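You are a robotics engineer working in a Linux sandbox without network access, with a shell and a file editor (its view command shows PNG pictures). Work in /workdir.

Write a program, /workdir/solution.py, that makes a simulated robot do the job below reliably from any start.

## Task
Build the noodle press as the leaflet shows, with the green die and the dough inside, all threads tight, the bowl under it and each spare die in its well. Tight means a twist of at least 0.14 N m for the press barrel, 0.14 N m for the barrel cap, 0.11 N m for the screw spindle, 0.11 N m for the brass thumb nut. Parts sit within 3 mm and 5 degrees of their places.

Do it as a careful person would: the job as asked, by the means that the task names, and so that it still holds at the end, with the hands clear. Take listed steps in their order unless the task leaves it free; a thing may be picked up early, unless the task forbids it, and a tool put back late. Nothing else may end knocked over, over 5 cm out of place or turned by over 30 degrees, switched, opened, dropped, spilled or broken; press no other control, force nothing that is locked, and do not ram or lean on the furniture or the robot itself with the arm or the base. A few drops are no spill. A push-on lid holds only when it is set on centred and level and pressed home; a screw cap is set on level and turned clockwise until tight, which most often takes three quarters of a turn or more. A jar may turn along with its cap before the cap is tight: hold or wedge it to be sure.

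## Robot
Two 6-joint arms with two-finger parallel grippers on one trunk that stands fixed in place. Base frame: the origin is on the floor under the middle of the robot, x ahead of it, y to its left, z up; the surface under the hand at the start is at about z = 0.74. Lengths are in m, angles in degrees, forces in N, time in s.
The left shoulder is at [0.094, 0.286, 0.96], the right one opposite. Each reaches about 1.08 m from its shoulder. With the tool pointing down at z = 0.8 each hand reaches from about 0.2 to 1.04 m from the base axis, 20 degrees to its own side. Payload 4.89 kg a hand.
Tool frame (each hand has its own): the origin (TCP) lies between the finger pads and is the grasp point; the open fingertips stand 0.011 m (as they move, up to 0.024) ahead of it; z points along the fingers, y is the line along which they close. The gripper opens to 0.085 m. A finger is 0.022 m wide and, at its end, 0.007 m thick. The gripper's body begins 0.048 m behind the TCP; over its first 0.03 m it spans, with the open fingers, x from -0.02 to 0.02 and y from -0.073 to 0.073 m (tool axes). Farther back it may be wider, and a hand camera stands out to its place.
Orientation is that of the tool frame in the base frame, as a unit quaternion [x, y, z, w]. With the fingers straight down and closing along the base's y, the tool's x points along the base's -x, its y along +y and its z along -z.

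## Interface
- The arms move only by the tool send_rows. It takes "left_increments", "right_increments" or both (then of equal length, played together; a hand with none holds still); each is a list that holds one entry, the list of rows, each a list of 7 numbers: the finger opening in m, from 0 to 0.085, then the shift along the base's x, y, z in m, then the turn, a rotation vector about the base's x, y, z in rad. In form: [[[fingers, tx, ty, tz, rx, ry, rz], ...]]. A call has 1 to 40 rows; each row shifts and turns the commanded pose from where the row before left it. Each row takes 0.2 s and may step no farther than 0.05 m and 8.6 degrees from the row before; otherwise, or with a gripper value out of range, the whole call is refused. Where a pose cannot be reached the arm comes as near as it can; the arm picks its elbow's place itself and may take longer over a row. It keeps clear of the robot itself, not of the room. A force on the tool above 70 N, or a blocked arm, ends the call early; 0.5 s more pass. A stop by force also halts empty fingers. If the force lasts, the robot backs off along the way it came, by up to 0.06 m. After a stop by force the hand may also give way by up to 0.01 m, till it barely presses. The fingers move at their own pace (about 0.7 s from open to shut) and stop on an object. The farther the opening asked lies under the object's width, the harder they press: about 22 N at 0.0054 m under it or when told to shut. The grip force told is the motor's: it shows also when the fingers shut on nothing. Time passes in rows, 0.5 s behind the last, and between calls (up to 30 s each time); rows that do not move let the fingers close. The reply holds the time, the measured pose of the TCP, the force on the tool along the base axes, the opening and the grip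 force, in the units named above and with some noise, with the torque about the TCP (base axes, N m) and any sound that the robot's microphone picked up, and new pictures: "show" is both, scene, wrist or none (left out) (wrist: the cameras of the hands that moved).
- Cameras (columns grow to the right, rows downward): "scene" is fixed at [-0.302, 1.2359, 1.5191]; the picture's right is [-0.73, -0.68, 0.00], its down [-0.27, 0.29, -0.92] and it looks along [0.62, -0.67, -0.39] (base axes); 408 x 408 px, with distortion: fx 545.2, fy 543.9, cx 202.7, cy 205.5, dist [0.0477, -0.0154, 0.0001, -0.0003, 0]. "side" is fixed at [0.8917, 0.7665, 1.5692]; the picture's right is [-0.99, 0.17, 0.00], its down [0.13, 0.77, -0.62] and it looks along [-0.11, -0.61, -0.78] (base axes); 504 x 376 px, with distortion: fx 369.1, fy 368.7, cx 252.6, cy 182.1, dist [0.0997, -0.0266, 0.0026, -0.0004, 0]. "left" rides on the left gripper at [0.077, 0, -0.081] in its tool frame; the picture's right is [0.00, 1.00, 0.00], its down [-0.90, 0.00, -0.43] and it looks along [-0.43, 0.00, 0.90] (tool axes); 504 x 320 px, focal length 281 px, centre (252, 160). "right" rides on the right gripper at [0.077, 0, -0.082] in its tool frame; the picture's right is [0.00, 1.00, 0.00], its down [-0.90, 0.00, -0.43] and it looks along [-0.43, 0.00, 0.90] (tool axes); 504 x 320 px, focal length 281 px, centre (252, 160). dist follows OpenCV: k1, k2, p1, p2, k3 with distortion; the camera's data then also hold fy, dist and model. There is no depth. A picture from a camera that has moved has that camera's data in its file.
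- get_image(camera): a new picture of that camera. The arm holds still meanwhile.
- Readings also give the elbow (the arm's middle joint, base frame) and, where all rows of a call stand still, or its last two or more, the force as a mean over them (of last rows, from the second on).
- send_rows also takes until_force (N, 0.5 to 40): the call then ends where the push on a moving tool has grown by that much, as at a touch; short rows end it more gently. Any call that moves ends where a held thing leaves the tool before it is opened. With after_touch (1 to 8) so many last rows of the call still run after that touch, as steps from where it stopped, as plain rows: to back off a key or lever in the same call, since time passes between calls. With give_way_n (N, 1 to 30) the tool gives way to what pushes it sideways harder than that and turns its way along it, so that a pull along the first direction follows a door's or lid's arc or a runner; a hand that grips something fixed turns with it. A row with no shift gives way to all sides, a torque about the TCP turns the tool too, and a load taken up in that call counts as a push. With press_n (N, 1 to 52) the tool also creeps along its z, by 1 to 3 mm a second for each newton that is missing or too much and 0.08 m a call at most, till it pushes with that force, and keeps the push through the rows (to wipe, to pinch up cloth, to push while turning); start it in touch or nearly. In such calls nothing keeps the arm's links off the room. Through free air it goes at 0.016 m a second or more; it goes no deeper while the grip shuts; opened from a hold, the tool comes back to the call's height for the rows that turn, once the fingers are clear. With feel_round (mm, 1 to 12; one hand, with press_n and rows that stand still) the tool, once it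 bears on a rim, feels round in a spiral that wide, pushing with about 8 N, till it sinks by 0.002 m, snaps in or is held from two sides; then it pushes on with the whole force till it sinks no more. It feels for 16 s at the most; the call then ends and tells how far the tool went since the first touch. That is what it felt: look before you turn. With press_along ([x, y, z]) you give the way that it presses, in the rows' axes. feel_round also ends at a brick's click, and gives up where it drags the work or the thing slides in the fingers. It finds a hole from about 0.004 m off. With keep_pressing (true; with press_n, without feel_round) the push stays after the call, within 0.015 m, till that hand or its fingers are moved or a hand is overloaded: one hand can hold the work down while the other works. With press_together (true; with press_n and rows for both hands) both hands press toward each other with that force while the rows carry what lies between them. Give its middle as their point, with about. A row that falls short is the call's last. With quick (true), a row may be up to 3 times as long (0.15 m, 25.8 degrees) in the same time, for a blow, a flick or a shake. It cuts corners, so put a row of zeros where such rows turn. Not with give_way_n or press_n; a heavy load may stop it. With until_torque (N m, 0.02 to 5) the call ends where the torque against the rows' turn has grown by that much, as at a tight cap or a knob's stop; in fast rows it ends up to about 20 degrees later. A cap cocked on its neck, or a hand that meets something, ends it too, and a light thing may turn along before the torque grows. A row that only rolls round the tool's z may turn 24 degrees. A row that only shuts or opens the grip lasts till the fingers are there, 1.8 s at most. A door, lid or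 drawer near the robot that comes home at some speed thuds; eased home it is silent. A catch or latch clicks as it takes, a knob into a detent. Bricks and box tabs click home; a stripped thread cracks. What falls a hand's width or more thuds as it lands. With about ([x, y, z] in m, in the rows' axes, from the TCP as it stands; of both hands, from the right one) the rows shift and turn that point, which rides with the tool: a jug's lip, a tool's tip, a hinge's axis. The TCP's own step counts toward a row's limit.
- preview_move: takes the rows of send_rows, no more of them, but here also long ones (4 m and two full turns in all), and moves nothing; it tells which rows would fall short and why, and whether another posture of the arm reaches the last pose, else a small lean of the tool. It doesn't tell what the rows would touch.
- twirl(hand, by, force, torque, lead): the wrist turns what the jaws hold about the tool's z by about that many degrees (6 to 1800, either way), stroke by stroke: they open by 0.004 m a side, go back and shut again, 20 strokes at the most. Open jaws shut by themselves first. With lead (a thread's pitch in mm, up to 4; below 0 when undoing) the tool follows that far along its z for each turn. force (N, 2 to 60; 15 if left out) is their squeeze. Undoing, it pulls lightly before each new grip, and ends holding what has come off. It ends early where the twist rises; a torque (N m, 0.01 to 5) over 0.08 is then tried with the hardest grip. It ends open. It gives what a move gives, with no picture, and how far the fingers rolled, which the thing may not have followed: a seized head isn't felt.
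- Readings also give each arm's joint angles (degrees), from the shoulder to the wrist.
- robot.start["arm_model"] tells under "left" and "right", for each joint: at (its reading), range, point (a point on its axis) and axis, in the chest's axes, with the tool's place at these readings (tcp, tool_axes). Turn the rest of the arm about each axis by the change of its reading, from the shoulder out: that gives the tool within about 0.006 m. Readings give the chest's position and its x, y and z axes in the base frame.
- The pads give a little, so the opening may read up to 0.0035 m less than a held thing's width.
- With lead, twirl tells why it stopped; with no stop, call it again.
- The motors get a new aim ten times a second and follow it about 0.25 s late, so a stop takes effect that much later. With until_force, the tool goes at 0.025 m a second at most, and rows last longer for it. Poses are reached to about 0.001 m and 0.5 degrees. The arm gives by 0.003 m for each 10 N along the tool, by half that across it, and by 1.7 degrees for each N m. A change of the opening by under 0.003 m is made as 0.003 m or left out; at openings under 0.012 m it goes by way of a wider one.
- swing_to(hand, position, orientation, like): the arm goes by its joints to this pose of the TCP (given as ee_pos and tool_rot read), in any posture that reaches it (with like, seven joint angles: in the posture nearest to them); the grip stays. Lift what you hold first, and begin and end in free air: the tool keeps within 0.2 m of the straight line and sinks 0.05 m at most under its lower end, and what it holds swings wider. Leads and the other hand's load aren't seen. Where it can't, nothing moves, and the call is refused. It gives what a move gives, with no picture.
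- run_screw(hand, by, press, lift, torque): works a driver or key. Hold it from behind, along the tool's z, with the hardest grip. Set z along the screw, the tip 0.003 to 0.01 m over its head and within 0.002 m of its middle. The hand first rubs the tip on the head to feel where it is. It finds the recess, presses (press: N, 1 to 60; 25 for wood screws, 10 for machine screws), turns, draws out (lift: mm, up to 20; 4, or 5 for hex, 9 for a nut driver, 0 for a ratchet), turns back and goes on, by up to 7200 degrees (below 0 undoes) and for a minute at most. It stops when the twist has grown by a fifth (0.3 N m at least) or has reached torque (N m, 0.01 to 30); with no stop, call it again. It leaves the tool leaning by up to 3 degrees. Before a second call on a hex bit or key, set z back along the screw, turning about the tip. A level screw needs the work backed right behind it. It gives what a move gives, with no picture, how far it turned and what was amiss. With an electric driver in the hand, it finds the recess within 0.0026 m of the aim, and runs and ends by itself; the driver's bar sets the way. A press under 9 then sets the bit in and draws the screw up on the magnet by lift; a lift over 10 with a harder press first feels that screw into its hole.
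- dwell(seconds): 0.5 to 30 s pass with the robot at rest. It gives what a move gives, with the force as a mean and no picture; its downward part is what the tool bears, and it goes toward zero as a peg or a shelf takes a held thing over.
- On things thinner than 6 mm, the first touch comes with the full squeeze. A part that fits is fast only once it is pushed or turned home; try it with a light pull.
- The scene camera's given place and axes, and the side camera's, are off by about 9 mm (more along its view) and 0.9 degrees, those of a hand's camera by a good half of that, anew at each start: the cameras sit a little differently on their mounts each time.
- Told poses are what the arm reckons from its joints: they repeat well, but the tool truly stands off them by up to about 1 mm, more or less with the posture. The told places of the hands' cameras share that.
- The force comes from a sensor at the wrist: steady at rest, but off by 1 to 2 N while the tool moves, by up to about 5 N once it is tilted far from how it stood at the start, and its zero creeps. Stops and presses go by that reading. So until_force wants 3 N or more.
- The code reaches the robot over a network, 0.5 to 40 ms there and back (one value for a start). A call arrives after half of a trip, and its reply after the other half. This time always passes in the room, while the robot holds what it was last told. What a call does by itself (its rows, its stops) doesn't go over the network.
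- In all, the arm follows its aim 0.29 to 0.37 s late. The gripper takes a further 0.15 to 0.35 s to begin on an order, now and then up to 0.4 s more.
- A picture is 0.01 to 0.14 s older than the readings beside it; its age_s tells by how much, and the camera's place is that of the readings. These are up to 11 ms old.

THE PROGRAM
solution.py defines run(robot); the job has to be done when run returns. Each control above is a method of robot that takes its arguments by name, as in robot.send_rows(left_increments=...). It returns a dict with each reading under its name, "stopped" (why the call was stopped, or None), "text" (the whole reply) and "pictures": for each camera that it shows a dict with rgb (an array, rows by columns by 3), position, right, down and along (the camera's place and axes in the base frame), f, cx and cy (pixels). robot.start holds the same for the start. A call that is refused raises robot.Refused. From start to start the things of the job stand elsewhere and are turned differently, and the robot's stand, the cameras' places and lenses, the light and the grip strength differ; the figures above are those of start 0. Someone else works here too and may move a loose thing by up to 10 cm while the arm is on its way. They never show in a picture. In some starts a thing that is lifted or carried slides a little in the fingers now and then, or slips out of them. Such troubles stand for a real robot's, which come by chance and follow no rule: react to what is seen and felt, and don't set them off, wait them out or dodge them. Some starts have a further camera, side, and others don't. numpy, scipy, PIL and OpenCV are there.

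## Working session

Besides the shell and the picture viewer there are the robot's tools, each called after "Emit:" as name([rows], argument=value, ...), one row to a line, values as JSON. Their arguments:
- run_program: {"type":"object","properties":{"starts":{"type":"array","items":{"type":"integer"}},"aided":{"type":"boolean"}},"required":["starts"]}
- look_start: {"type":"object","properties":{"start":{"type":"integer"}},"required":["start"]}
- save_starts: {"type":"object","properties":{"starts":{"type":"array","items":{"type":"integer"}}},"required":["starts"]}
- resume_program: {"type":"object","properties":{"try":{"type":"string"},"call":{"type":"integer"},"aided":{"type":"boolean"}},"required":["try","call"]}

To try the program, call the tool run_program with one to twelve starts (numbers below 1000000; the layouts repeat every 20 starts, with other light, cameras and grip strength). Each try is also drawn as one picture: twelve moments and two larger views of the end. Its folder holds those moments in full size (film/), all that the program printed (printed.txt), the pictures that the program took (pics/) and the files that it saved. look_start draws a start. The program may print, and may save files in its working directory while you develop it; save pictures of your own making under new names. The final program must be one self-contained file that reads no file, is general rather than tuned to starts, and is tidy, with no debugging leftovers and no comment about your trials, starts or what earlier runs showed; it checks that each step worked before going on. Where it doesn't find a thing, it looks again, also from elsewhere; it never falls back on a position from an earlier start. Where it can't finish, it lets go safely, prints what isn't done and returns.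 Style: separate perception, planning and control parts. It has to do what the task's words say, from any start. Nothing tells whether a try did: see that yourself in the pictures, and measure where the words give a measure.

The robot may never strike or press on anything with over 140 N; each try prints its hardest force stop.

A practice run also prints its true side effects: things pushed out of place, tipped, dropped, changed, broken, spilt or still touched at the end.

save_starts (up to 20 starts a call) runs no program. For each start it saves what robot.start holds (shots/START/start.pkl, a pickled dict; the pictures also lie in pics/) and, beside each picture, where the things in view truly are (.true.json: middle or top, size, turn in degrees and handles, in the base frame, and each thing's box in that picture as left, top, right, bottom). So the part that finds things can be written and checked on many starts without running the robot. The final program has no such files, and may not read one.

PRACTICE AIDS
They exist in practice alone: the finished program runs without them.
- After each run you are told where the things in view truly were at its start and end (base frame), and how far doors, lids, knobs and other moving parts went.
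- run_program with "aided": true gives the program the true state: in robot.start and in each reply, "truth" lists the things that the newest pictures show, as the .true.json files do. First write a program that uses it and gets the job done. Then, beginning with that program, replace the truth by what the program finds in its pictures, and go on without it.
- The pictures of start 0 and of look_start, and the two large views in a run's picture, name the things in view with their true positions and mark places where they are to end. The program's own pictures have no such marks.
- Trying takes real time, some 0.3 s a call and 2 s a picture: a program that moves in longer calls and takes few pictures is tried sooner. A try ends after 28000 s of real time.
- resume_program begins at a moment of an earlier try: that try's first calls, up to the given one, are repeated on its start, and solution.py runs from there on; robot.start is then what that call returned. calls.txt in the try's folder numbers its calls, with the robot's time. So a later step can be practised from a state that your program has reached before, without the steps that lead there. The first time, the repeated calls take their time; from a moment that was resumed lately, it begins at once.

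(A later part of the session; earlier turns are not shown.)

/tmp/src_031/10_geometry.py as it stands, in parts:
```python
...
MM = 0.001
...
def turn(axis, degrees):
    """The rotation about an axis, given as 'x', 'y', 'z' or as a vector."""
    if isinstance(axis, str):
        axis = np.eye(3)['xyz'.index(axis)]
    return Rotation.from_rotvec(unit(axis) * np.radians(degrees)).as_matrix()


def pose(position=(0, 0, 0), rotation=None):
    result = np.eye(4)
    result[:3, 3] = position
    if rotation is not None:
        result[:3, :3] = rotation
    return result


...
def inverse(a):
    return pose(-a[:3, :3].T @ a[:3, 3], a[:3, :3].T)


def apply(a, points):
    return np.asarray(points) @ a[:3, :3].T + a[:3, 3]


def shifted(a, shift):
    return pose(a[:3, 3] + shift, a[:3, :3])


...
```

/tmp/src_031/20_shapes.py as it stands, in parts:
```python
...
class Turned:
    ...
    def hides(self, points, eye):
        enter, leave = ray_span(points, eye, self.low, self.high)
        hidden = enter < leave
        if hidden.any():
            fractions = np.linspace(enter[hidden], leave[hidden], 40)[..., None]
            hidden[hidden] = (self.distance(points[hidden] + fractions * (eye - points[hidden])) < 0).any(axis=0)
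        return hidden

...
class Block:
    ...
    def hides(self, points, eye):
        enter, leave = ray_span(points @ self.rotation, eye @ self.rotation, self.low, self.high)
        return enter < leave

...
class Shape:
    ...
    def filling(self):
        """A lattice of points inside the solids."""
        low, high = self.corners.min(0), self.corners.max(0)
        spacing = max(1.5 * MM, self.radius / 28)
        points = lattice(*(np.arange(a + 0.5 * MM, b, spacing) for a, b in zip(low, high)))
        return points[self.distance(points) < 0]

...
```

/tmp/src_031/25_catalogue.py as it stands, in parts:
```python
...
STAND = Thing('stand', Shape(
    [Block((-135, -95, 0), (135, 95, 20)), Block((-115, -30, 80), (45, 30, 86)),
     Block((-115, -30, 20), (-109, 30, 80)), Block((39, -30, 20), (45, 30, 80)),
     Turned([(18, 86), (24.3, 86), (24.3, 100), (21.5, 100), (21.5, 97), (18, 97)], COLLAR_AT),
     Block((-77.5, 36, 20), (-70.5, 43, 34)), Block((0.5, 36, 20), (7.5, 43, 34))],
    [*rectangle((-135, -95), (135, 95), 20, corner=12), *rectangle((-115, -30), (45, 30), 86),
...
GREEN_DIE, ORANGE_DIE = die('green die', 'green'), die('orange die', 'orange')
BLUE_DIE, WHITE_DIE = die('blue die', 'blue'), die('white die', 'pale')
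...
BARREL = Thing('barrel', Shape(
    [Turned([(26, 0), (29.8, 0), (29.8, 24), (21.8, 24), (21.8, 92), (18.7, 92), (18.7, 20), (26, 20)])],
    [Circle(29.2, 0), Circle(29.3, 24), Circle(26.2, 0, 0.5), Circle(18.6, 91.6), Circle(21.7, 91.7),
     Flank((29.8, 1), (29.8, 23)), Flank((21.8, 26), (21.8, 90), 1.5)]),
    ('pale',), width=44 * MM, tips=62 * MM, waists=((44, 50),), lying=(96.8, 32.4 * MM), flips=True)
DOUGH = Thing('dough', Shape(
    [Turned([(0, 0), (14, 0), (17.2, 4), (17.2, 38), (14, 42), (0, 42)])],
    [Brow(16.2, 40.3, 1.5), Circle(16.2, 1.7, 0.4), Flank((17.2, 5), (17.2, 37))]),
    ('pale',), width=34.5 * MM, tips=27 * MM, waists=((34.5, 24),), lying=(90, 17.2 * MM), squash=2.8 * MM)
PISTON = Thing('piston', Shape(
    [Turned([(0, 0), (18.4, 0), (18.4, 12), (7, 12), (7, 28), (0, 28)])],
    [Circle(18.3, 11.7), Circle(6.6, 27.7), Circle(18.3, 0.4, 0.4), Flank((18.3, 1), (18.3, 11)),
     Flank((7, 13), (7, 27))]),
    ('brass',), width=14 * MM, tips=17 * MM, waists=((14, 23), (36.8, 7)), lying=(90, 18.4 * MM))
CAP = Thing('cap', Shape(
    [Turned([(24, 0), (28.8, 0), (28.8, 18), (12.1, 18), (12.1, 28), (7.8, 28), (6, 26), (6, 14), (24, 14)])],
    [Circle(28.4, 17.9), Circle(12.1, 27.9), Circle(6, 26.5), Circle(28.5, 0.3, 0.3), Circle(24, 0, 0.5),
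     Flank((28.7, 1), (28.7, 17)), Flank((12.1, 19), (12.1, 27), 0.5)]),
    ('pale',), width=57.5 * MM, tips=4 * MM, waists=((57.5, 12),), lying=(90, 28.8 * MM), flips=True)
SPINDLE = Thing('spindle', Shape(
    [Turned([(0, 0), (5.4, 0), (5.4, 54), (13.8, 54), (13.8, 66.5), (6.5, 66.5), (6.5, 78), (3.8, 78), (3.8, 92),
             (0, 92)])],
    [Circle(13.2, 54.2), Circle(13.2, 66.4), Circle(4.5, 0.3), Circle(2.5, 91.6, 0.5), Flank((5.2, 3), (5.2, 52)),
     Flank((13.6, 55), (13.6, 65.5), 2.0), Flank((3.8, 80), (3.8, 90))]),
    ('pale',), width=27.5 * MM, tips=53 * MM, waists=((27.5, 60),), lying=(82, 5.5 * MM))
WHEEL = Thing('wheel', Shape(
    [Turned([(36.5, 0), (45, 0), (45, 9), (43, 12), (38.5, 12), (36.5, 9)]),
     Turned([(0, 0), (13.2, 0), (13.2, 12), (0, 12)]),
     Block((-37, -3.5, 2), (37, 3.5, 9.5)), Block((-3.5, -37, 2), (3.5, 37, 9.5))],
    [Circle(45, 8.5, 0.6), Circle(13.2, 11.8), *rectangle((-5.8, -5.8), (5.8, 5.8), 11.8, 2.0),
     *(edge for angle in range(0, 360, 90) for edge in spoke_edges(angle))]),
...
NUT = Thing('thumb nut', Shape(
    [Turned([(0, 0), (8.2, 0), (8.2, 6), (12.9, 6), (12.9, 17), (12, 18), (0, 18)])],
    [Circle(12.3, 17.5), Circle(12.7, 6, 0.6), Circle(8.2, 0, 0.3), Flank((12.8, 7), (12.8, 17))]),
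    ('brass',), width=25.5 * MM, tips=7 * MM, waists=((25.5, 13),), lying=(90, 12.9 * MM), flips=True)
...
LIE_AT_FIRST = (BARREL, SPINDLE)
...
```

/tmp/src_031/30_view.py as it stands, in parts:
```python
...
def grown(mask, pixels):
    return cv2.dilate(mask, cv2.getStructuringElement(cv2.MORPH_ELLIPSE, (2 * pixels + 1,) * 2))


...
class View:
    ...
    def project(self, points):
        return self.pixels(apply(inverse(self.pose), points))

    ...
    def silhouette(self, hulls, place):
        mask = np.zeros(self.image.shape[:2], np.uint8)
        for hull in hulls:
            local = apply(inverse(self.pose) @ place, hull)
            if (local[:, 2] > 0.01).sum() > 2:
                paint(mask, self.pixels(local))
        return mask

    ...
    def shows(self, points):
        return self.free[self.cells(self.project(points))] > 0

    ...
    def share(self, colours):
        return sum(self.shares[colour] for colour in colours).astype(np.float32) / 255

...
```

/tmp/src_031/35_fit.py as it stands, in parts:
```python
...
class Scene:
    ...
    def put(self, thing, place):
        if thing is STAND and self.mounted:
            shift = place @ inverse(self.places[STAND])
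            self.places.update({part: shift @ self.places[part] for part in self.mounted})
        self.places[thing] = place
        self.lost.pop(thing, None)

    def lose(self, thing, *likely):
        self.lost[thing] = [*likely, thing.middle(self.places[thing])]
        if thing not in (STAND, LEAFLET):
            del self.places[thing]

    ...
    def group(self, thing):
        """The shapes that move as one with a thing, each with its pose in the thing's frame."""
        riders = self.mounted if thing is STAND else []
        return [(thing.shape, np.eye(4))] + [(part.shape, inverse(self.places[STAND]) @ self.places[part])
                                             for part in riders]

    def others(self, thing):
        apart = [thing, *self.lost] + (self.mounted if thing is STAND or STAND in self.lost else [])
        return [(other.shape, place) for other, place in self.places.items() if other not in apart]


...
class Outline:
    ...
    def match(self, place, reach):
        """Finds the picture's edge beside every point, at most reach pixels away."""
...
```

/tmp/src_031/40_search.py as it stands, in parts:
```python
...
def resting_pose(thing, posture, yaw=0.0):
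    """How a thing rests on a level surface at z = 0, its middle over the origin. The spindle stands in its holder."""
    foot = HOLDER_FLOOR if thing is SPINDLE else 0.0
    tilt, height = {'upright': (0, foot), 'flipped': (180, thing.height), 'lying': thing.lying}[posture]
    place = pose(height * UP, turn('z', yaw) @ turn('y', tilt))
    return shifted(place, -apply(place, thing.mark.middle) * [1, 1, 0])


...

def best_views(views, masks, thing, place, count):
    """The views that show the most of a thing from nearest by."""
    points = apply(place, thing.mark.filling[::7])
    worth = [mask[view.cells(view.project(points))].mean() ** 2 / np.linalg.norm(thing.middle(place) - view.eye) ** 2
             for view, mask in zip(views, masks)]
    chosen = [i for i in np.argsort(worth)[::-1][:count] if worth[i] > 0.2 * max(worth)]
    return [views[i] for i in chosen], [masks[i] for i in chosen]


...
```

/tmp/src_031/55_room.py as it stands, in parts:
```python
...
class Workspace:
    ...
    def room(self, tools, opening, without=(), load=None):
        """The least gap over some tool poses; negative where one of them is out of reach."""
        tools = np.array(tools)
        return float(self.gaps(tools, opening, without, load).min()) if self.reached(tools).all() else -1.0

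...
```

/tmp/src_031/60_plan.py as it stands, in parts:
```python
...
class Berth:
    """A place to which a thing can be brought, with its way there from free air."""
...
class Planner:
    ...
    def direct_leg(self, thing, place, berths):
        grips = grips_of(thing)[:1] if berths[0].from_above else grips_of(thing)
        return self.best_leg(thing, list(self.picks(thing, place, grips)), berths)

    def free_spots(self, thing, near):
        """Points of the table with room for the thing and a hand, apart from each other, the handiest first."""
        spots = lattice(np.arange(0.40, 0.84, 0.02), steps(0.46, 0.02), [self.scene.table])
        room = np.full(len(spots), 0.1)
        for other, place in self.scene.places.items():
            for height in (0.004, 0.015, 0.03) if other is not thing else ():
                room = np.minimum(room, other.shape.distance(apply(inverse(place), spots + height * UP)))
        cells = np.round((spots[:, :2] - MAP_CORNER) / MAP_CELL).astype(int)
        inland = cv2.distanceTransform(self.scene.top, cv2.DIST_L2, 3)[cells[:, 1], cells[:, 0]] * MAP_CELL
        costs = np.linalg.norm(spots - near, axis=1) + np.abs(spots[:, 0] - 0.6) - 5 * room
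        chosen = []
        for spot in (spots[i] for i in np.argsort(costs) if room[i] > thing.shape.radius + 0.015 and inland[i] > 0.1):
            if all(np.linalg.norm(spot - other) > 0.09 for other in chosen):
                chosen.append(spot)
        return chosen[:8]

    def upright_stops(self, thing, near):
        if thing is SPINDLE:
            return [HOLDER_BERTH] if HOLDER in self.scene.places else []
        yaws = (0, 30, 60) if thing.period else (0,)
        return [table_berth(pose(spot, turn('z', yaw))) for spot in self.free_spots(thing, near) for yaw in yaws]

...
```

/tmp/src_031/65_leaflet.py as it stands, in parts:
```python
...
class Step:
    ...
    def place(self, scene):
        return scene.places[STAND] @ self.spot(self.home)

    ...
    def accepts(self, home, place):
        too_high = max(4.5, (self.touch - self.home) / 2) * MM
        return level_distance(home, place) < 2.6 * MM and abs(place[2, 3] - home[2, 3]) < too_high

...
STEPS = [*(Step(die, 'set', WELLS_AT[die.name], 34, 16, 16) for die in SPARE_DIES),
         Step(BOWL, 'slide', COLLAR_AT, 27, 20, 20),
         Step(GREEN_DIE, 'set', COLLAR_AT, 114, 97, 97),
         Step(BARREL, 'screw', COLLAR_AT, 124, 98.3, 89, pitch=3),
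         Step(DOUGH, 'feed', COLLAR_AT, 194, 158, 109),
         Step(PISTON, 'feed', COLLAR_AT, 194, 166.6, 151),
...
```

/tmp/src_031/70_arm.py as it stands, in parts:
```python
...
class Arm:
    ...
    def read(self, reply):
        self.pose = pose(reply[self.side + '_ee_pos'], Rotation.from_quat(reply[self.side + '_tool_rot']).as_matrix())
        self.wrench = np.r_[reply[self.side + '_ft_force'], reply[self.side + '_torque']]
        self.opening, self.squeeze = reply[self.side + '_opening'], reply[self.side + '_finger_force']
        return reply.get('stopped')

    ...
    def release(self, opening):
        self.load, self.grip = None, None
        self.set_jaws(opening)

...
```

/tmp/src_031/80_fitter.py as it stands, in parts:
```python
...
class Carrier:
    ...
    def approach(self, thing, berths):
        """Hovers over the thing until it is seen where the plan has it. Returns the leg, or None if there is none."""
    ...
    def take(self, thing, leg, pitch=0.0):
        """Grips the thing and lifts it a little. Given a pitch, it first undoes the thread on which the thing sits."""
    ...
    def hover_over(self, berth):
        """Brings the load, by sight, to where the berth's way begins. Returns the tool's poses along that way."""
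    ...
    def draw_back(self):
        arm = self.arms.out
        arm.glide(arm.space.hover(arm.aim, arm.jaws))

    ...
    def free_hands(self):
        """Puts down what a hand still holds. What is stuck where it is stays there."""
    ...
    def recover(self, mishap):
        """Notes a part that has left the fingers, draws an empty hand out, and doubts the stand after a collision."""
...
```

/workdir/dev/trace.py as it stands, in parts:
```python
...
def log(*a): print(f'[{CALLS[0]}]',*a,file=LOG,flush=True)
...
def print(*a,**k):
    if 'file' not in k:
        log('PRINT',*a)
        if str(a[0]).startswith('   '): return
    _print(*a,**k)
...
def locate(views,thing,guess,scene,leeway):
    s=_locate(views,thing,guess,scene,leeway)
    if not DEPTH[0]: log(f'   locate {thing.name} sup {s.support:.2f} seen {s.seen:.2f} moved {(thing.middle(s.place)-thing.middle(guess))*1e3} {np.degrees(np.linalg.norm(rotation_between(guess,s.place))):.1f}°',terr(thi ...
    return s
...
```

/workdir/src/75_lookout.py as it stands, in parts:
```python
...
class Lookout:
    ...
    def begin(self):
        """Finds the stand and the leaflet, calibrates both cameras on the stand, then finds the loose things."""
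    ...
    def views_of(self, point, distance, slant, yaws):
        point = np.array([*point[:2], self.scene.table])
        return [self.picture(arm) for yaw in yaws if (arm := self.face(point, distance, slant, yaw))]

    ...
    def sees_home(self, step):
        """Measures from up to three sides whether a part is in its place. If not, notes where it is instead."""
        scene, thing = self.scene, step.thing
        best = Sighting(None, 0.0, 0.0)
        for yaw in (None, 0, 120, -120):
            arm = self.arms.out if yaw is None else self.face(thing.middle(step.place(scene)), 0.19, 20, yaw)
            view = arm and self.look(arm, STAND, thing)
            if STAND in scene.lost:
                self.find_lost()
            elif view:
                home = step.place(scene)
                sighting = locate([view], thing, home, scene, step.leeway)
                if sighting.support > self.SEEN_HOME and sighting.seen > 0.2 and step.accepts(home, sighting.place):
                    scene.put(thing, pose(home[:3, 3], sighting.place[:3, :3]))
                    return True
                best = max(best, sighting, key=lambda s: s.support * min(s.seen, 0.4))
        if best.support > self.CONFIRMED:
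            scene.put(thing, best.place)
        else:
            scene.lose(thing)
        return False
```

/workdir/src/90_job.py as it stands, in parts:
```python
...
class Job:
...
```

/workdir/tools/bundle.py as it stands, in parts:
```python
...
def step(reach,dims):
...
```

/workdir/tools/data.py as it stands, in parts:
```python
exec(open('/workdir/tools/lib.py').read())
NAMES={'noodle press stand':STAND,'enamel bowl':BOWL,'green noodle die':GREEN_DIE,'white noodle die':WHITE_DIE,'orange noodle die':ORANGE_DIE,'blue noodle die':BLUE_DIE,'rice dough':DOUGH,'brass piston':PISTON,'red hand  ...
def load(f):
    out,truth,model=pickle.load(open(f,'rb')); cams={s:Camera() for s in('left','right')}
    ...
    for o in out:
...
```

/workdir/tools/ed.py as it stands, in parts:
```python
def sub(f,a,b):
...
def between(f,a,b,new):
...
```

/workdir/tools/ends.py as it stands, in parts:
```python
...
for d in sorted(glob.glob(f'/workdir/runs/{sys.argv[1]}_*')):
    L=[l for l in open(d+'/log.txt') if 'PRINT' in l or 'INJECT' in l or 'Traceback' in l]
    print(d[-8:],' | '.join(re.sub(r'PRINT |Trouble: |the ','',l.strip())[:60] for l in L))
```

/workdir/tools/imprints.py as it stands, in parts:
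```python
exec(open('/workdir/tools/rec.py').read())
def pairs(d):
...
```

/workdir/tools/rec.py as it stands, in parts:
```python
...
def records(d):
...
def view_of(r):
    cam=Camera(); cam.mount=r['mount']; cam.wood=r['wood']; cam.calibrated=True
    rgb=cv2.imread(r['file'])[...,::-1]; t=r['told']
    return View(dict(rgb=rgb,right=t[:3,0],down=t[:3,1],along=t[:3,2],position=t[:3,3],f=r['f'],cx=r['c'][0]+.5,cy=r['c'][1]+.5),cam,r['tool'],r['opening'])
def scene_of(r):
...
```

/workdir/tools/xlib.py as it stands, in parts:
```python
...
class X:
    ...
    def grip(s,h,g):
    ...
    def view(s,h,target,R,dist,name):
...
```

View /tmp/g.png

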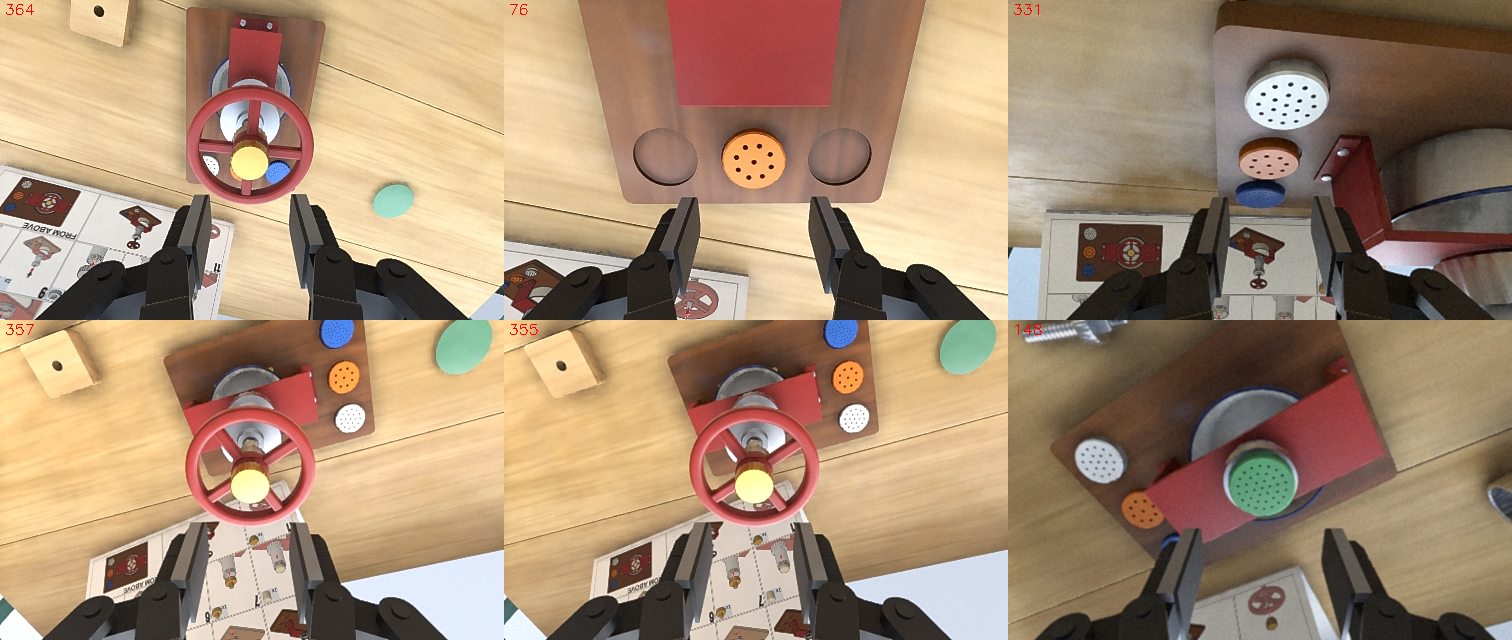

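```bash
cd /workdir && cat > tools/homes.py <<'E'
# true and false hypotheses "part is at home": edge support and colour fill
exec(open('/workdir/tools/rec.py').read())
import re,collections
def fill(view,thing,place,scene):
    points=apply(place,thing.shape.filling[::len(thing.shape.filling)//1500+1]); seen=view.shows(points)
    for screen,at_ in scene.others(thing):
        seen[seen]=~screen.hides(apply(inverse(at_),points[seen]),apply(inverse(at_),view.eye))
    if not seen.any(): return 0,0,0
    cells=view.cells(view.project(points[seen])); sil=view.silhouette(thing.shape.hulls,place); ring=(grown(sil,6)>grown(sil,2))&(view.free>0)
    sh=view.share(thing.colours); L=np.log(view.image+6)
    return float(sh[cells].mean()),float(sh[ring].mean()),float(np.linalg.norm(np.median(L[cells],axis=0)-np.median(L[ring],axis=0)))
res=collections.defaultdict(list)
for d in sys.argv[1:]:
    R=records(d); calls=[int(m.group(1)) for l in open(d+'/log.txt') if (m:=re.match(r'\[(\d+)\] >> sees_home',l))]
    for r in [next((r for r in R if r['call']>c),None) for c in calls]+[r for r in R if not r['mounted'] and r['calibrated'] and 'stand' in r['places']][:3]+R[19:26]:
        if r is None or r['load'] or 'stand' not in r['places']: continue
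        v=view_of(r); k=len(r['mounted'])
        if not r['calibrated']:
            q=[q for q in R if q['side']==r['side']][-1]; v.camera.mount=q['mount']; r['places']['stand']=R[27]['places']['stand']
        for j,st in enumerate(STEPS):
            if j not in (k,k+1) and not (k>=11 and j<4) and not (k<3 and j<3): continue
            sc=scene_of(r); sc.mounted=[t for t in sc.mounted if t is not st.thing]; home=st.place(sc)
            t=r['truth'].get(st.thing.name)
            there=t is not None and np.linalg.norm(np.array(t['centre'])-apply(home,[0,0,st.thing.height/2]))<0.004
            if t is None and j<=k and r['calibrated'] and k>0: continue
            if k==11 and j==11 and r['call']>calls[-5]: continue
            if k==11 and j<4 and len(calls)>4 and r['call']>calls[-5]: sc.put(NUT,STEPS[11].place(sc))
            s=locate([v],st.thing,home,sc,st.leeway)
            if s.seen>0.2: res[st.thing.name,bool(there)].append((s.support,*fill(v,st.thing,s.place,sc),st.accepts(home,s.place),d[-3:],r['call']))
pickle.dump(dict(res),open(f'/tmp/homes_{os.getpid()}.pkl','wb'))
E
rm -f /tmp/homes_*; python3 tools/homes.py runs/031_* & python3 tools/homes.py runs/028_* runs/030_start15[0456]; wait
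cat > /tmp/f.py <<'E'
import glob,pickle,collections,numpy as np
res=collections.defaultdict(list)
for f in glob.glob('/tmp/homes_*'):
    for k,v in pickle.load(open(f,'rb')).items(): res[k]+=v
P=lambda a:np.percentile(a,[0,10,50,90,100]).round(2)
for k in sorted(res):
    a=np.array([x[:5] for x in res[k]],float); print(k,len(a),'fill',P(a[:,1]),'-ring',P(a[:,1]-a[:,2]),'contrast',P(a[:,3]),'passes',int(((a[:,0]>.42)&(a[:,4]>0)).sum()))
E
python3 /tmp/f.py
```

```text
('barrel', False) 26 fill [0.11 0.13 0.15 0.2  0.21] -ring [-0.36 -0.13 -0.05  0.04  0.05] contrast [0.04 0.12 0.19 0.29 0.33] passes 0
('barrel', True) 26 fill [0.49 0.52 0.57 0.6  0.6 ] -ring [0.16 0.3  0.39 0.45 0.48] contrast [0.11 0.27 0.62 0.84 0.95] passes 26
('blue die', False) 186 fill [0. 0. 0. 0. 0.] -ring [0. 0. 0. 0. 0.] contrast [0.06 0.1  0.15 0.25 0.76] passes 5
('blue die', True) 170 fill [0.38 0.79 0.98 0.99 1.  ] -ring [0.38 0.79 0.98 0.99 1.  ] contrast [0.56 0.9  1.16 1.45 1.62] passes 170
('bowl', False) 19 fill [0.   0.   0.   0.04 0.2 ] -ring [-0.02 -0.01  0.    0.02  0.15] contrast [0.05 0.08 0.19 0.45 0.56] passes 0
('bowl', True) 139 fill [0.46 0.65 0.92 0.97 0.98] -ring [0.34 0.55 0.8  0.91 0.96] contrast [0.38 0.54 0.73 1.18 2.  ] passes 138
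('cap', False) 26 fill [0.2  0.21 0.31 0.37 0.39] -ring [-0.22 -0.12  0.06  0.11  0.12] contrast [0.01 0.07 0.27 0.4  0.56] passes 0
('cap', True) 26 fill [0.83 0.85 0.87 0.9  0.91] -ring [0.27 0.41 0.57 0.63 0.65] contrast [0.43 0.54 0.8  1.12 1.17] passes 26
('dough', False) 26 fill [0.   0.   0.05 0.11 0.13] -ring [-0.59 -0.55 -0.48 -0.45 -0.37] contrast [1.57 1.77 1.98 2.31 2.52] passes 0
('dough', True) 26 fill [0.99 0.99 1.   1.   1.  ] -ring [0.02 0.05 0.07 0.11 0.12] contrast [0.55 0.69 1.22 1.62 1.82] passes 26
('green die', False) 26 fill [0. 0. 0. 0. 0.] -ring [0. 0. 0. 0. 0.] contrast [0.26 0.43 0.76 0.95 1.1 ] passes 3
('green die', True) 26 fill [0.47 0.57 0.77 0.98 0.98] -ring [0.47 0.57 0.77 0.98 0.98] contrast [0.49 0.55 0.61 0.77 0.94] passes 26
('orange die', False) 180 fill [0.   0.   0.   0.11 0.29] -ring [-0.05 -0.    0.    0.08  0.21] contrast [0.01 0.06 0.15 0.43 0.72] passes 27
('orange die', True) 193 fill [0.01 0.2  0.97 0.99 1.  ] -ring [0.01 0.2  0.96 0.99 0.99] contrast [0.34 0.68 0.95 1.07 1.26] passes 193
('piston', False) 26 fill [0. 0. 0. 0. 0.] -ring [0. 0. 0. 0. 0.] contrast [0.67 0.82 1.29 1.57 1.69] passes 0
('piston', True) 26 fill [0.74 0.78 0.83 0.9  0.96] -ring [0.5  0.54 0.59 0.64 0.68] contrast [0.41 0.43 0.52 0.62 0.68] passes 26
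('spindle', False) 28 fill [0.19 0.26 0.37 0.71 0.83] -ring [-0.3  -0.27 -0.12 -0.04  0.06] contrast [0.01 0.03 0.08 0.34 0.67] passes 0
('spindle', True) 24 fill [0.87 0.88 0.91 0.96 0.99] -ring [0.39 0.41 0.47 0.5  0.53] contrast [0.06 0.18 0.31 0.55 0.7 ] passes 24
('thumb nut', False) 23 fill [0. 0. 0. 0. 0.] -ring [-0.02 -0.    0.    0.    0.  ] contrast [0.12 0.5  0.67 0.82 0.92] passes 0
('thumb nut', True) 2 fill [0.84 0.84 0.85 0.85 0.85] -ring [0.84 0.84 0.85 0.85 0.85] contrast [0.62 0.62 0.63 0.64 0.64] passes 2
('wheel', False) 26 fill [0.   0.   0.07 0.13 0.15] -ring [-0.12 -0.1  -0.01  0.04  0.05] contrast [0.03 0.03 0.08 0.2  0.33] passes 0
('wheel', True) 23 fill [0.89 0.91 0.94 0.95 0.96] -ring [0.69 0.84 0.89 0.92 0.93] contrast [0.83 0.97 1.11 1.21 1.27] passes 23
('white die', False) 217 fill [0.   0.   0.   0.   0.88] -ring [-0.02  0.    0.    0.    0.32] contrast [0.03 0.12 0.19 0.25 0.55] passes 10
('white die', True) 135 fill [0.8  0.95 0.99 1.   1.  ] -ring [0.37 0.91 0.99 1.   1.  ] contrast [1.15 1.41 1.85 2.1  2.17] passes 135
```

```bash
cd /workdir && python3 - <<'E'
exec(open('/workdir/tools/ed.py').read())
sub('40_search.py','''def best_views(''','''def colour_fill(view, thing, place, scene):
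    """The share of the thing's colours in the pixels that would show it at this place, past all other things."""
    points = apply(place, thing.shape.filling[::11])
    points = points[view.shows(points)]
    for screen, at in scene.others(thing):
        points = points[~screen.hides(apply(inverse(at), points), apply(inverse(at), view.eye))]
    return float(view.share(thing.colours)[view.cells(view.project(points))].sum() / max(len(points), 1))


def best_views(''')
sub('75_lookout.py','''                sighting = locate([view], thing, home, scene, step.leeway)
''','''                sighting = locate([view], thing, home, scene, step.leeway)
                if colour_fill(view, thing, sighting.place, scene) < 0.15:      # an empty well has a die's edges
                    continue
''')
between('60_plan.py','        chosen = []\n        for spot in','    def upright_stops','''        chosen = []
        for spot in (spots[i] for i in np.argsort(costs) if room[i] > thing.shape.radius + 0.015 and inland[i] > 0.1):
            if all(np.linalg.norm(spot - other) > 0.09 for other in chosen):
                chosen.append(spot)
        return chosen

''')
E
cat > dev/e15.py <<'E'

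# dev: drop parts on the board's edge and photograph them
def experiment(robot):
    job=Job(robot); sc,lo,fi=job.scene,job.lookout,job.fitter; lo.begin()
    rng=np.random.default_rng(int(abs(sc.places[STAND][0,3])*1e5)); out=[]
    order=[ORANGE_DIE,BLUE_DIE,WHITE_DIE,GREEN_DIE,CAP,PISTON,NUT,WHEEL,BARREL,SPINDLE,DOUGH]; rng.shuffle(order)
    for thing in order:
        try:
            fi.free_hands(); leg=None
            for _ in range(30):
                side=rng.integers(3); u=rng.uniform(-1,1); o=rng.uniform(-2,0.45*thing.shape.radius*1e3)
                x,y=[(u*120,95+o),(u*120,-95-o),(135+o,u*80)][side]
                post='lying' if thing in LIE_AT_FIRST else 'upright'
                P=shifted(resting_pose(thing,post,rng.uniform(0,360)),np.array([x,y,20+rng.uniform(12,40)])*MM)
                b=Berth([P],STAND)
                if thing in sc.places and fi.planner.direct_leg(thing,sc.places[thing],[b]): break
            else: continue
            leg=fi.approach(thing,[b])
            if leg is None or leg.berth is not b: continue
            fi.take(thing,leg); fi.hover_over(b); arm=job.arms.out
            sc.put(thing,arm.pose@arm.load.in_hand); arm.release(min(arm.grip.ajar+.015,.085)); fi.draw_back(); sc.lose(thing)
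            hint=sc.lost[thing][0]; n=len(REC)
            lo.views_of(hint,0.36,0,[0,120]); t=TRUTH.get(thing)
            if t is None: del sc.lost[thing]; continue
            c=np.array(t['centre']); lo.views_of(c+rng.normal(0,.004,3),0.19,30,(0,120,-120))
            out.append((thing.name,n,len(REC),t)); print('   drop',thing.name,t['tilt'],c)
            R=turn('z',t['yaw'])@turn('y',t['tilt']); sc.put(thing,pose(c-R[:,2]*thing.height/2,R))
        except Mishap as m:
            print('   trouble',m)
            with contextlib.suppress(Mishap): fi.recover(m)
            for k in [k for k in sc.lost if k is not STAND]: del sc.lost[k]
    pickle.dump(out,open('drops.pkl','wb')); print([(o[0],o[3]['tilt'],round((o[3]['centre'][2]-.74)*1e3)) for o in out])
E
python3 build.py dev/trace.py dev/restore.py dev/e15.py
```

```text
(no output)
```

Emit:
run_program(starts=[170,171,172,173,174,175], aided=true)

```text
start 170: the program ran to its end; ended at 759 s after 304 calls; force stops 0; side effects: np dough is still touched; picture: runs/032_start170/film.png
truly, at the start (base frame, m): noodle press stand middle [0.694, 0.009, 0.79], turned -98.0 degrees; enamel bowl middle [0.448, 0.287, 0.762], turned 17.0 degrees; green noodle die middle [0.336, -0.277, 0.746], turned -178.0 degrees; white noodle die middle [0.538, -0.059, 0.746], turned -110.0 degrees; orange noodle die middle [0.678, -0.322, 0.746], turned 68.0 degrees; blue noodle die middle [0.405, -0.068, 0.746], turned 162.0 degrees; rice dough middle [0.64, 0.426, 0.761], turned -7.0 degrees; brass piston middle [0.508, 0.132, 0.754], turned 145.0 degrees; red hand wheel middle [0.531, -0.412, 0.746], turned 104.0 degrees; press barrel middle [0.613, 0.25, 0.767], turned 17.0 degrees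; barrel cap middle [0.728, 0.215, 0.754], turned -61.0 degrees; screw spindle middle [0.532, 0.004, 0.752], turned 157.0 degrees; brass thumb nut middle [0.409, 0.071, 0.749], turned -80.0 degrees; spindle holder middle [0.535, -0.19, 0.755], turned -90.0 degrees; green saucer middle [0.67, 0.35, 0.743], turned -90.0 degrees; leaflet middle [0.944, -0.24, 0.873], turned -87.0 degrees
truly, at the end (base frame, m): noodle press stand middle [0.694, 0.009, 0.79], turned -98.0 degrees; enamel bowl middle [0.448, 0.287, 0.762], turned 17.0 degrees; green noodle die middle [0.619, 0.029, 0.766], turned -172.0 degrees; white noodle die middle [0.705, -0.126, 0.766], turned -118.0 degrees; orange noodle die middle [0.74, -0.192, 0.746], turned -82.0 degrees; blue noodle die middle [0.808, 0.032, 0.757], turned 156.0 degrees; rice dough middle [0.604, 0.074, 0.806], turned -15.0 degrees; brass piston middle [0.6, 0.24, 0.754], turned 148.0 degrees; red hand wheel middle [0.527, -0.412, 0.746], turned 105.0 degrees; press barrel middle [0.58, -0.064, 0.781], turned -154.0 degrees; barrel cap middle [0.64, -0.135, 0.767], turned -64.0 degrees; screw spindle middle [0.8, -0.131, 0.753], turned -79.0 degrees; brass thumb nut middle [0.589, 0.031, 0.753], turned -98.0 degrees; spindle holder middle [0.535, -0.19, 0.755], turned -90.0 degrees; green saucer middle [0.67, 0.35, 0.743], turned -90.0 degrees
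[('white die', 0, 26), ('orange die', 180, 6), ('thumb nut', 90, 13), ('cap', 31, 27), ('green die', 0, 26), ('blue die', 37, 17), ('spindle', 82, 13), ('barrel', 75, 41)]
calls 304 s 706

start 171: the program ran to its end; ended at 1050 s after 446 calls; force stops 0; side effects: none; picture: runs/032_start171/film.png
truly, at the start (base frame, m): noodle press stand middle [0.695, -0.109, 0.79], turned -85.0 degrees; enamel bowl middle [0.473, 0.265, 0.762], turned 155.0 degrees; green noodle die middle [0.478, -0.471, 0.746], turned 135.0 degrees; white noodle die middle [0.464, -0.218, 0.746], turned -58.0 degrees; orange noodle die middle [0.773, -0.296, 0.746], turned -108.0 degrees; blue noodle die middle [0.672, -0.336, 0.746], turned 110.0 degrees; rice dough middle [0.597, 0.249, 0.761], turned -99.0 degrees; brass piston middle [0.544, -0.014, 0.754], turned 66.0 degrees; red hand wheel middle [0.622, -0.477, 0.746], turned -163.0 degrees; press barrel middle [0.846, 0.167, 0.767], turned 100.0 degrees; barrel cap middle [0.484, 0.084, 0.754], turned 72.0 degrees; screw spindle middle [0.546, -0.167, 0.752], turned -46.0 degrees; brass thumb nut middle [0.433, -0.075, 0.749], turned -84.0 degrees; spindle holder middle [0.535, -0.34, 0.755], turned -90.0 degrees; green saucer middle [0.67, 0.2, 0.743], turned -90.0 degrees
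truly, at the end (base frame, m): noodle press stand middle [0.695, -0.109, 0.79], turned -85.0 degrees; enamel bowl middle [0.473, 0.265, 0.762], turned 155.0 degrees; green noodle die middle [0.724, -0.279, 0.746], turned -177.0 degrees; white noodle die middle [0.633, -0.252, 0.794], turned -60.0 degrees; orange noodle die middle [0.551, -0.214, 0.746], turned -60.0 degrees; blue noodle die middle [0.829, -0.184, 0.746], turned 82.0 degrees; rice dough middle [0.397, 0.411, 0.757], turned -93.0 degrees; brass piston middle [0.473, 0.016, 0.754], turned 64.0 degrees; red hand wheel middle [0.596, -0.045, 0.766], turned -81.0 degrees; press barrel middle [0.927, 0.139, 0.767], turned 43.0 degrees; barrel cap middle [0.644, -0.26, 0.769], turned 64.0 degrees; screw spindle middle [0.804, -0.407, 0.753], turned 92.0 degrees; brass thumb nut middle [0.433, -0.075, 0.749], turned -84.0 degrees; spindle holder middle [0.535, -0.34, 0.755], turned -90.0 degrees; leaflet middle [0.962, -0.312, 0.873], turned -92.0 degrees; green saucer middle [0.67, 0.2, 0.743], turned -90.0 degrees
[('cap', 40, 29), ('green die', 0, 26), ('blue die', 180, 6), ('wheel', 0, 26), ('white die', 14, 54), ('spindle', 82, 13), ('orange die', 180, 6)]
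calls 446 s 1071

start 172: the program ran to its end; ended at 832 s after 336 calls; force stops 0; side effects: none; picture: runs/032_start172/film.png
truly, at the start (base frame, m): noodle press stand middle [0.719, -0.091, 0.79], turned -86.0 degrees; enamel bowl middle [0.469, -0.015, 0.762], turned -14.0 degrees; green noodle die middle [0.473, -0.126, 0.746], turned -25.0 degrees; white noodle die middle [0.793, -0.47, 0.746], turned -147.0 degrees; orange noodle die middle [0.766, -0.279, 0.746], turned 135.0 degrees; blue noodle die middle [0.56, -0.392, 0.746], turned 155.0 degrees; rice dough middle [0.615, 0.325, 0.761], turned -109.0 degrees; brass piston middle [0.605, 0.135, 0.754], turned -3.0 degrees; red hand wheel middle [0.43, -0.389, 0.746], turned 134.0 degrees; press barrel middle [0.894, 0.124, 0.767], turned -129.0 degrees; barrel cap middle [0.491, 0.166, 0.754], turned -28.0 degrees; screw spindle middle [0.414, -0.242, 0.752], turned -161.0 degrees; brass thumb nut middle [0.698, 0.114, 0.749], turned 45.0 degrees; spindle holder middle [0.585, -0.29, 0.755], turned -90.0 degrees; green saucer middle [0.72, 0.25, 0.743], turned -90.0 degrees; leaflet middle [0.996, -0.201, 0.873], turned -84.0 degrees
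truly, at the end (base frame, m): noodle press stand middle [0.719, -0.091, 0.79], turned -86.0 degrees; enamel bowl middle [0.469, -0.015, 0.762], turned -14.0 degrees; green noodle die middle [0.619, 0.012, 0.766], turned -21.0 degrees; white noodle die middle [0.795, -0.256, 0.746], turned -125.0 degrees; orange noodle die middle [0.788, -0.298, 0.746], turned -101.0 degrees; blue noodle die middle [0.713, -0.233, 0.77], turned 152.0 degrees; rice dough middle [0.586, -0.106, 0.757], turned 109.0 degrees; brass piston middle [0.606, 0.137, 0.754], turned 2.0 degrees; red hand wheel middle [0.809, -0.253, 0.763], turned 149.0 degrees; press barrel middle [0.826, 0.019, 0.778], turned 32.0 degrees; barrel cap middle [0.598, -0.154, 0.754], turned -23.0 degrees; screw spindle middle [0.714, -0.245, 0.752], turned -50.0 degrees; brass thumb nut middle [0.858, -0.102, 0.749], turned 125.0 degrees; leaflet middle [0.996, -0.201, 0.873], turned -84.0 degrees; spindle holder middle [0.585, -0.29, 0.755], turned -90.0 degrees; green saucer middle [0.72, 0.25, 0.743], turned -90.0 degrees
[('orange die', 180, 6), ('dough', 90, 17), ('barrel', 114, 39), ('white die', 49, 19), ('spindle', 82, 13), ('blue die', 13, 30), ('cap', 0, 14), ('green die', 0, 26), ('wheel', 6, 23), ('thumb nut', 180, 9)]
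calls 336 s 738

start 173: the program ran to its end; ended at 931 s after 368 calls; force stops 0; side effects: none; picture: runs/032_start173/film.png
truly, at the start (base frame, m): noodle press stand middle [0.701, -0.045, 0.79], turned -88.0 degrees; enamel bowl middle [0.401, 0.165, 0.762], turned -25.0 degrees; green noodle die middle [0.829, -0.311, 0.746], turned -166.0 degrees; white noodle die middle [0.818, -0.241, 0.746], turned 65.0 degrees; orange noodle die middle [0.853, 0.001, 0.746], turned 168.0 degrees; blue noodle die middle [0.421, -0.12, 0.746], turned 135.0 degrees; rice dough middle [0.914, 0.202, 0.761], turned 99.0 degrees; brass piston middle [0.821, 0.138, 0.754], turned -107.0 degrees; red hand wheel middle [0.583, -0.484, 0.746], turned -32.0 degrees; press barrel middle [0.94, 0.086, 0.767], turned 161.0 degrees; barrel cap middle [0.547, -0.038, 0.754], turned 26.0 degrees; screw spindle middle [0.523, -0.143, 0.752], turned 80.0 degrees; brass thumb nut middle [0.735, -0.342, 0.749], turned -49.0 degrees; spindle holder middle [0.585, -0.29, 0.755], turned -90.0 degrees; green saucer middle [0.72, 0.25, 0.743], turned -90.0 degrees; leaflet middle [0.98, -0.3, 0.873], turned -89.0 degrees
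truly, at the end (base frame, m): noodle press stand middle [0.701, -0.045, 0.79], turned -88.0 degrees; enamel bowl middle [0.401, 0.165, 0.762], turned -25.0 degrees; green noodle die middle [0.556, -0.078, 0.746], turned -17.0 degrees; white noodle die middle [0.548, -0.002, 0.746], turned 121.0 degrees; orange noodle die middle [0.891, -0.045, 0.746], turned 176.0 degrees; blue noodle die middle [0.792, 0.025, 0.766], turned 134.0 degrees; rice dough middle [0.578, 0.091, 0.757], turned -91.0 degrees; brass piston middle [0.836, -0.053, 0.754], turned -78.0 degrees; red hand wheel middle [0.59, 0.066, 0.774], turned 14.0 degrees; press barrel middle [0.845, -0.16, 0.767], turned -31.0 degrees; barrel cap middle [0.802, 0.076, 0.767], turned 26.0 degrees; screw spindle middle [0.724, -0.281, 0.753], turned -149.0 degrees; brass thumb nut middle [0.716, -0.192, 0.753], turned -178.0 degrees; leaflet middle [0.981, -0.3, 0.873], turned -90.0 degrees; green saucer middle [0.72, 0.25, 0.743], turned -90.0 degrees; spindle holder middle [0.585, -0.29, 0.755], turned -90.0 degrees
[('cap', 32, 27), ('green die', 180, 6), ('barrel', 84, 35), ('spindle', 82, 13), ('white die', 180, 6), ('blue die', 0, 26), ('dough', 90, 17), ('wheel', 11, 34), ('thumb nut', 90, 13), ('piston', 125, 14)]
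calls 368 s 826

start 174: the program ran to its end; ended at 667 s after 276 calls; force stops 0; side effects: np dough broken; picture: runs/032_start174/film.png
truly, at the start (base frame, m): noodle press stand middle [0.77, -0.12, 0.79], turned -90.0 degrees; enamel bowl middle [0.506, 0.086, 0.762], turned -66.0 degrees; green noodle die middle [0.508, -0.348, 0.746], turned -104.0 degrees; white noodle die middle [0.736, -0.355, 0.746], turned 104.0 degrees; orange noodle die middle [0.806, -0.338, 0.746], turned 36.0 degrees; blue noodle die middle [0.554, -0.217, 0.746], turned -126.0 degrees; rice dough middle [0.865, 0.236, 0.761], turned -170.0 degrees; brass piston middle [1.011, 0.115, 0.754], turned -61.0 degrees; red hand wheel middle [0.675, -0.504, 0.746], turned -175.0 degrees; press barrel middle [0.758, 0.359, 0.767], turned -74.0 degrees; barrel cap middle [0.733, 0.082, 0.754], turned -30.0 degrees; screw spindle middle [0.572, -0.138, 0.752], turned -73.0 degrees; brass thumb nut middle [0.629, -0.228, 0.749], turned -17.0 degrees; spindle holder middle [0.635, -0.34, 0.755], turned -90.0 degrees; green saucer middle [0.77, 0.2, 0.743], turned -90.0 degrees; leaflet middle [1.019, -0.355, 0.873], turned -96.0 degrees
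truly, at the end (base frame, m): noodle press stand middle [0.77, -0.12, 0.79], turned -90.0 degrees; enamel bowl middle [0.506, 0.086, 0.762], turned -66.0 degrees; green noodle die middle [0.789, -0.304, 0.746], turned -73.0 degrees; white noodle die middle [0.692, -0.124, 0.766], turned -99.0 degrees; orange noodle die middle [0.89, -0.212, 0.746], turned -11.0 degrees; blue noodle die middle [0.579, -0.061, 0.746], turned -130.0 degrees; rice dough middle [0.865, 0.236, 0.761], turned -170.0 degrees; brass piston middle [0.881, -0.144, 0.762], turned -60.0 degrees; red hand wheel middle [0.6, 0.22, 0.746], turned -90.0 degrees; press barrel middle [0.747, -0.268, 0.778], turned -148.0 degrees; barrel cap middle [0.663, -0.234, 0.773], turned -29.0 degrees; screw spindle middle [0.66, 0.12, 0.753], turned -62.0 degrees; brass thumb nut middle [0.629, -0.228, 0.749], turned -18.0 degrees; green saucer middle [0.77, 0.2, 0.743], turned -90.0 degrees
[('cap', 3, 33), ('piston', 53, 22), ('green die', 38, 17), ('barrel', 114, 39), ('orange die', 0, 6)]
calls 276 s 682

start 175: the program ran to its end; ended at 846 s after 342 calls; force stops 0; side effects: none; picture: runs/032_start175/film.png
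truly, at the start (base frame, m): noodle press stand middle [0.81, 0.012, 0.79], turned 90.0 degrees; enamel bowl middle [0.664, 0.235, 0.762], turned -93.0 degrees; green noodle die middle [0.822, -0.376, 0.746], turned 149.0 degrees; white noodle die middle [0.503, 0.008, 0.746], turned 170.0 degrees; orange noodle die middle [0.767, -0.249, 0.746], turned 82.0 degrees; blue noodle die middle [0.6, -0.145, 0.746], turned 164.0 degrees; rice dough middle [0.704, 0.381, 0.761], turned 151.0 degrees; brass piston middle [0.633, 0.042, 0.754], turned 74.0 degrees; red hand wheel middle [0.609, -0.448, 0.746], turned 151.0 degrees; press barrel middle [0.884, 0.202, 0.767], turned -160.0 degrees; barrel cap middle [0.547, 0.205, 0.754], turned 156.0 degrees; screw spindle middle [0.677, -0.052, 0.752], turned -6.0 degrees; brass thumb nut middle [0.565, 0.002, 0.749], turned -50.0 degrees; spindle holder middle [0.635, -0.24, 0.755], turned -90.0 degrees; green saucer middle [0.77, 0.3, 0.743], turned -90.0 degrees
truly, at the end (base frame, m): noodle press stand middle [0.81, 0.012, 0.79], turned 90.0 degrees; enamel bowl middle [0.664, 0.235, 0.762], turned -93.0 degrees; green noodle die middle [0.803, 0.217, 0.746], turned -136.0 degrees; white noodle die middle [0.958, 0.043, 0.746], turned -140.0 degrees; orange noodle die middle [0.694, 0.039, 0.746], turned 79.0 degrees; blue noodle die middle [0.821, 0.163, 0.756], turned -149.0 degrees; rice dough middle [0.946, -0.057, 0.757], turned 86.0 degrees; brass piston middle [0.98, 0.131, 0.754], turned -47.0 degrees; red hand wheel middle [0.744, 0.162, 0.76], turned 159.0 degrees; press barrel middle [0.912, 0.059, 0.781], turned 66.0 degrees; barrel cap middle [0.925, 0.01, 0.765], turned 143.0 degrees; screw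 spindle middle [0.656, 0.057, 0.752], turned 22.0 degrees; brass thumb nut middle [0.7, 0.033, 0.765], turned -90.0 degrees; leaflet middle [1.061, -0.179, 0.873], turned -93.0 degrees; spindle holder middle [0.635, -0.24, 0.755], turned -90.0 degrees; green saucer middle [0.77, 0.3, 0.743], turned -90.0 degrees
[('wheel', 18, 20), ('white die', 37, 16), ('spindle', 82, 13), ('cap', 30, 26), ('orange die', 180, 6), ('piston', 125, 14), ('thumb nut', 90, 25), ('green die', 180, 6), ('blue die', 35, 16), ('barrel', 75, 41), ('dough', 90, 17)]
calls 342 s 751
```

```bash
cd /workdir && for s in 170 171 172 173 174 175; do echo "== $s"; grep "trouble" runs/032_start$s/log.txt | sed 's/PRINT *trouble the//' | cut -c1-70 | tr '\n' ';'; echo; done; grep -n "take dough" runs/032_start174/log.txt runs/032_start170/log.txt
```

```text
== 170
[192]  wheel left the fingers;[281]  piston slid in the fingers;[303]  dough slid in the fingers;
== 171
[65]  fingers missed the piston;[280]  stand is nowhere to be seen;[305]  barrel left the fingers;[362]  dough left the fingers;
== 172
[309]  piston left the fingers;
== 173
[202]  fingers missed the orange die;
== 174
[66]  white die left the fingers;[81]  dough left the fingers;[199]  spindle slid in the fingers;[218]  blue die slid in the fingers;[268]  wheel slid in the fingers;
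== 175

runs/032_start174/log.txt:131:[70] >> take dough  t=170
runs/032_start170/log.txt:527:[291] >> take dough  t=688
```

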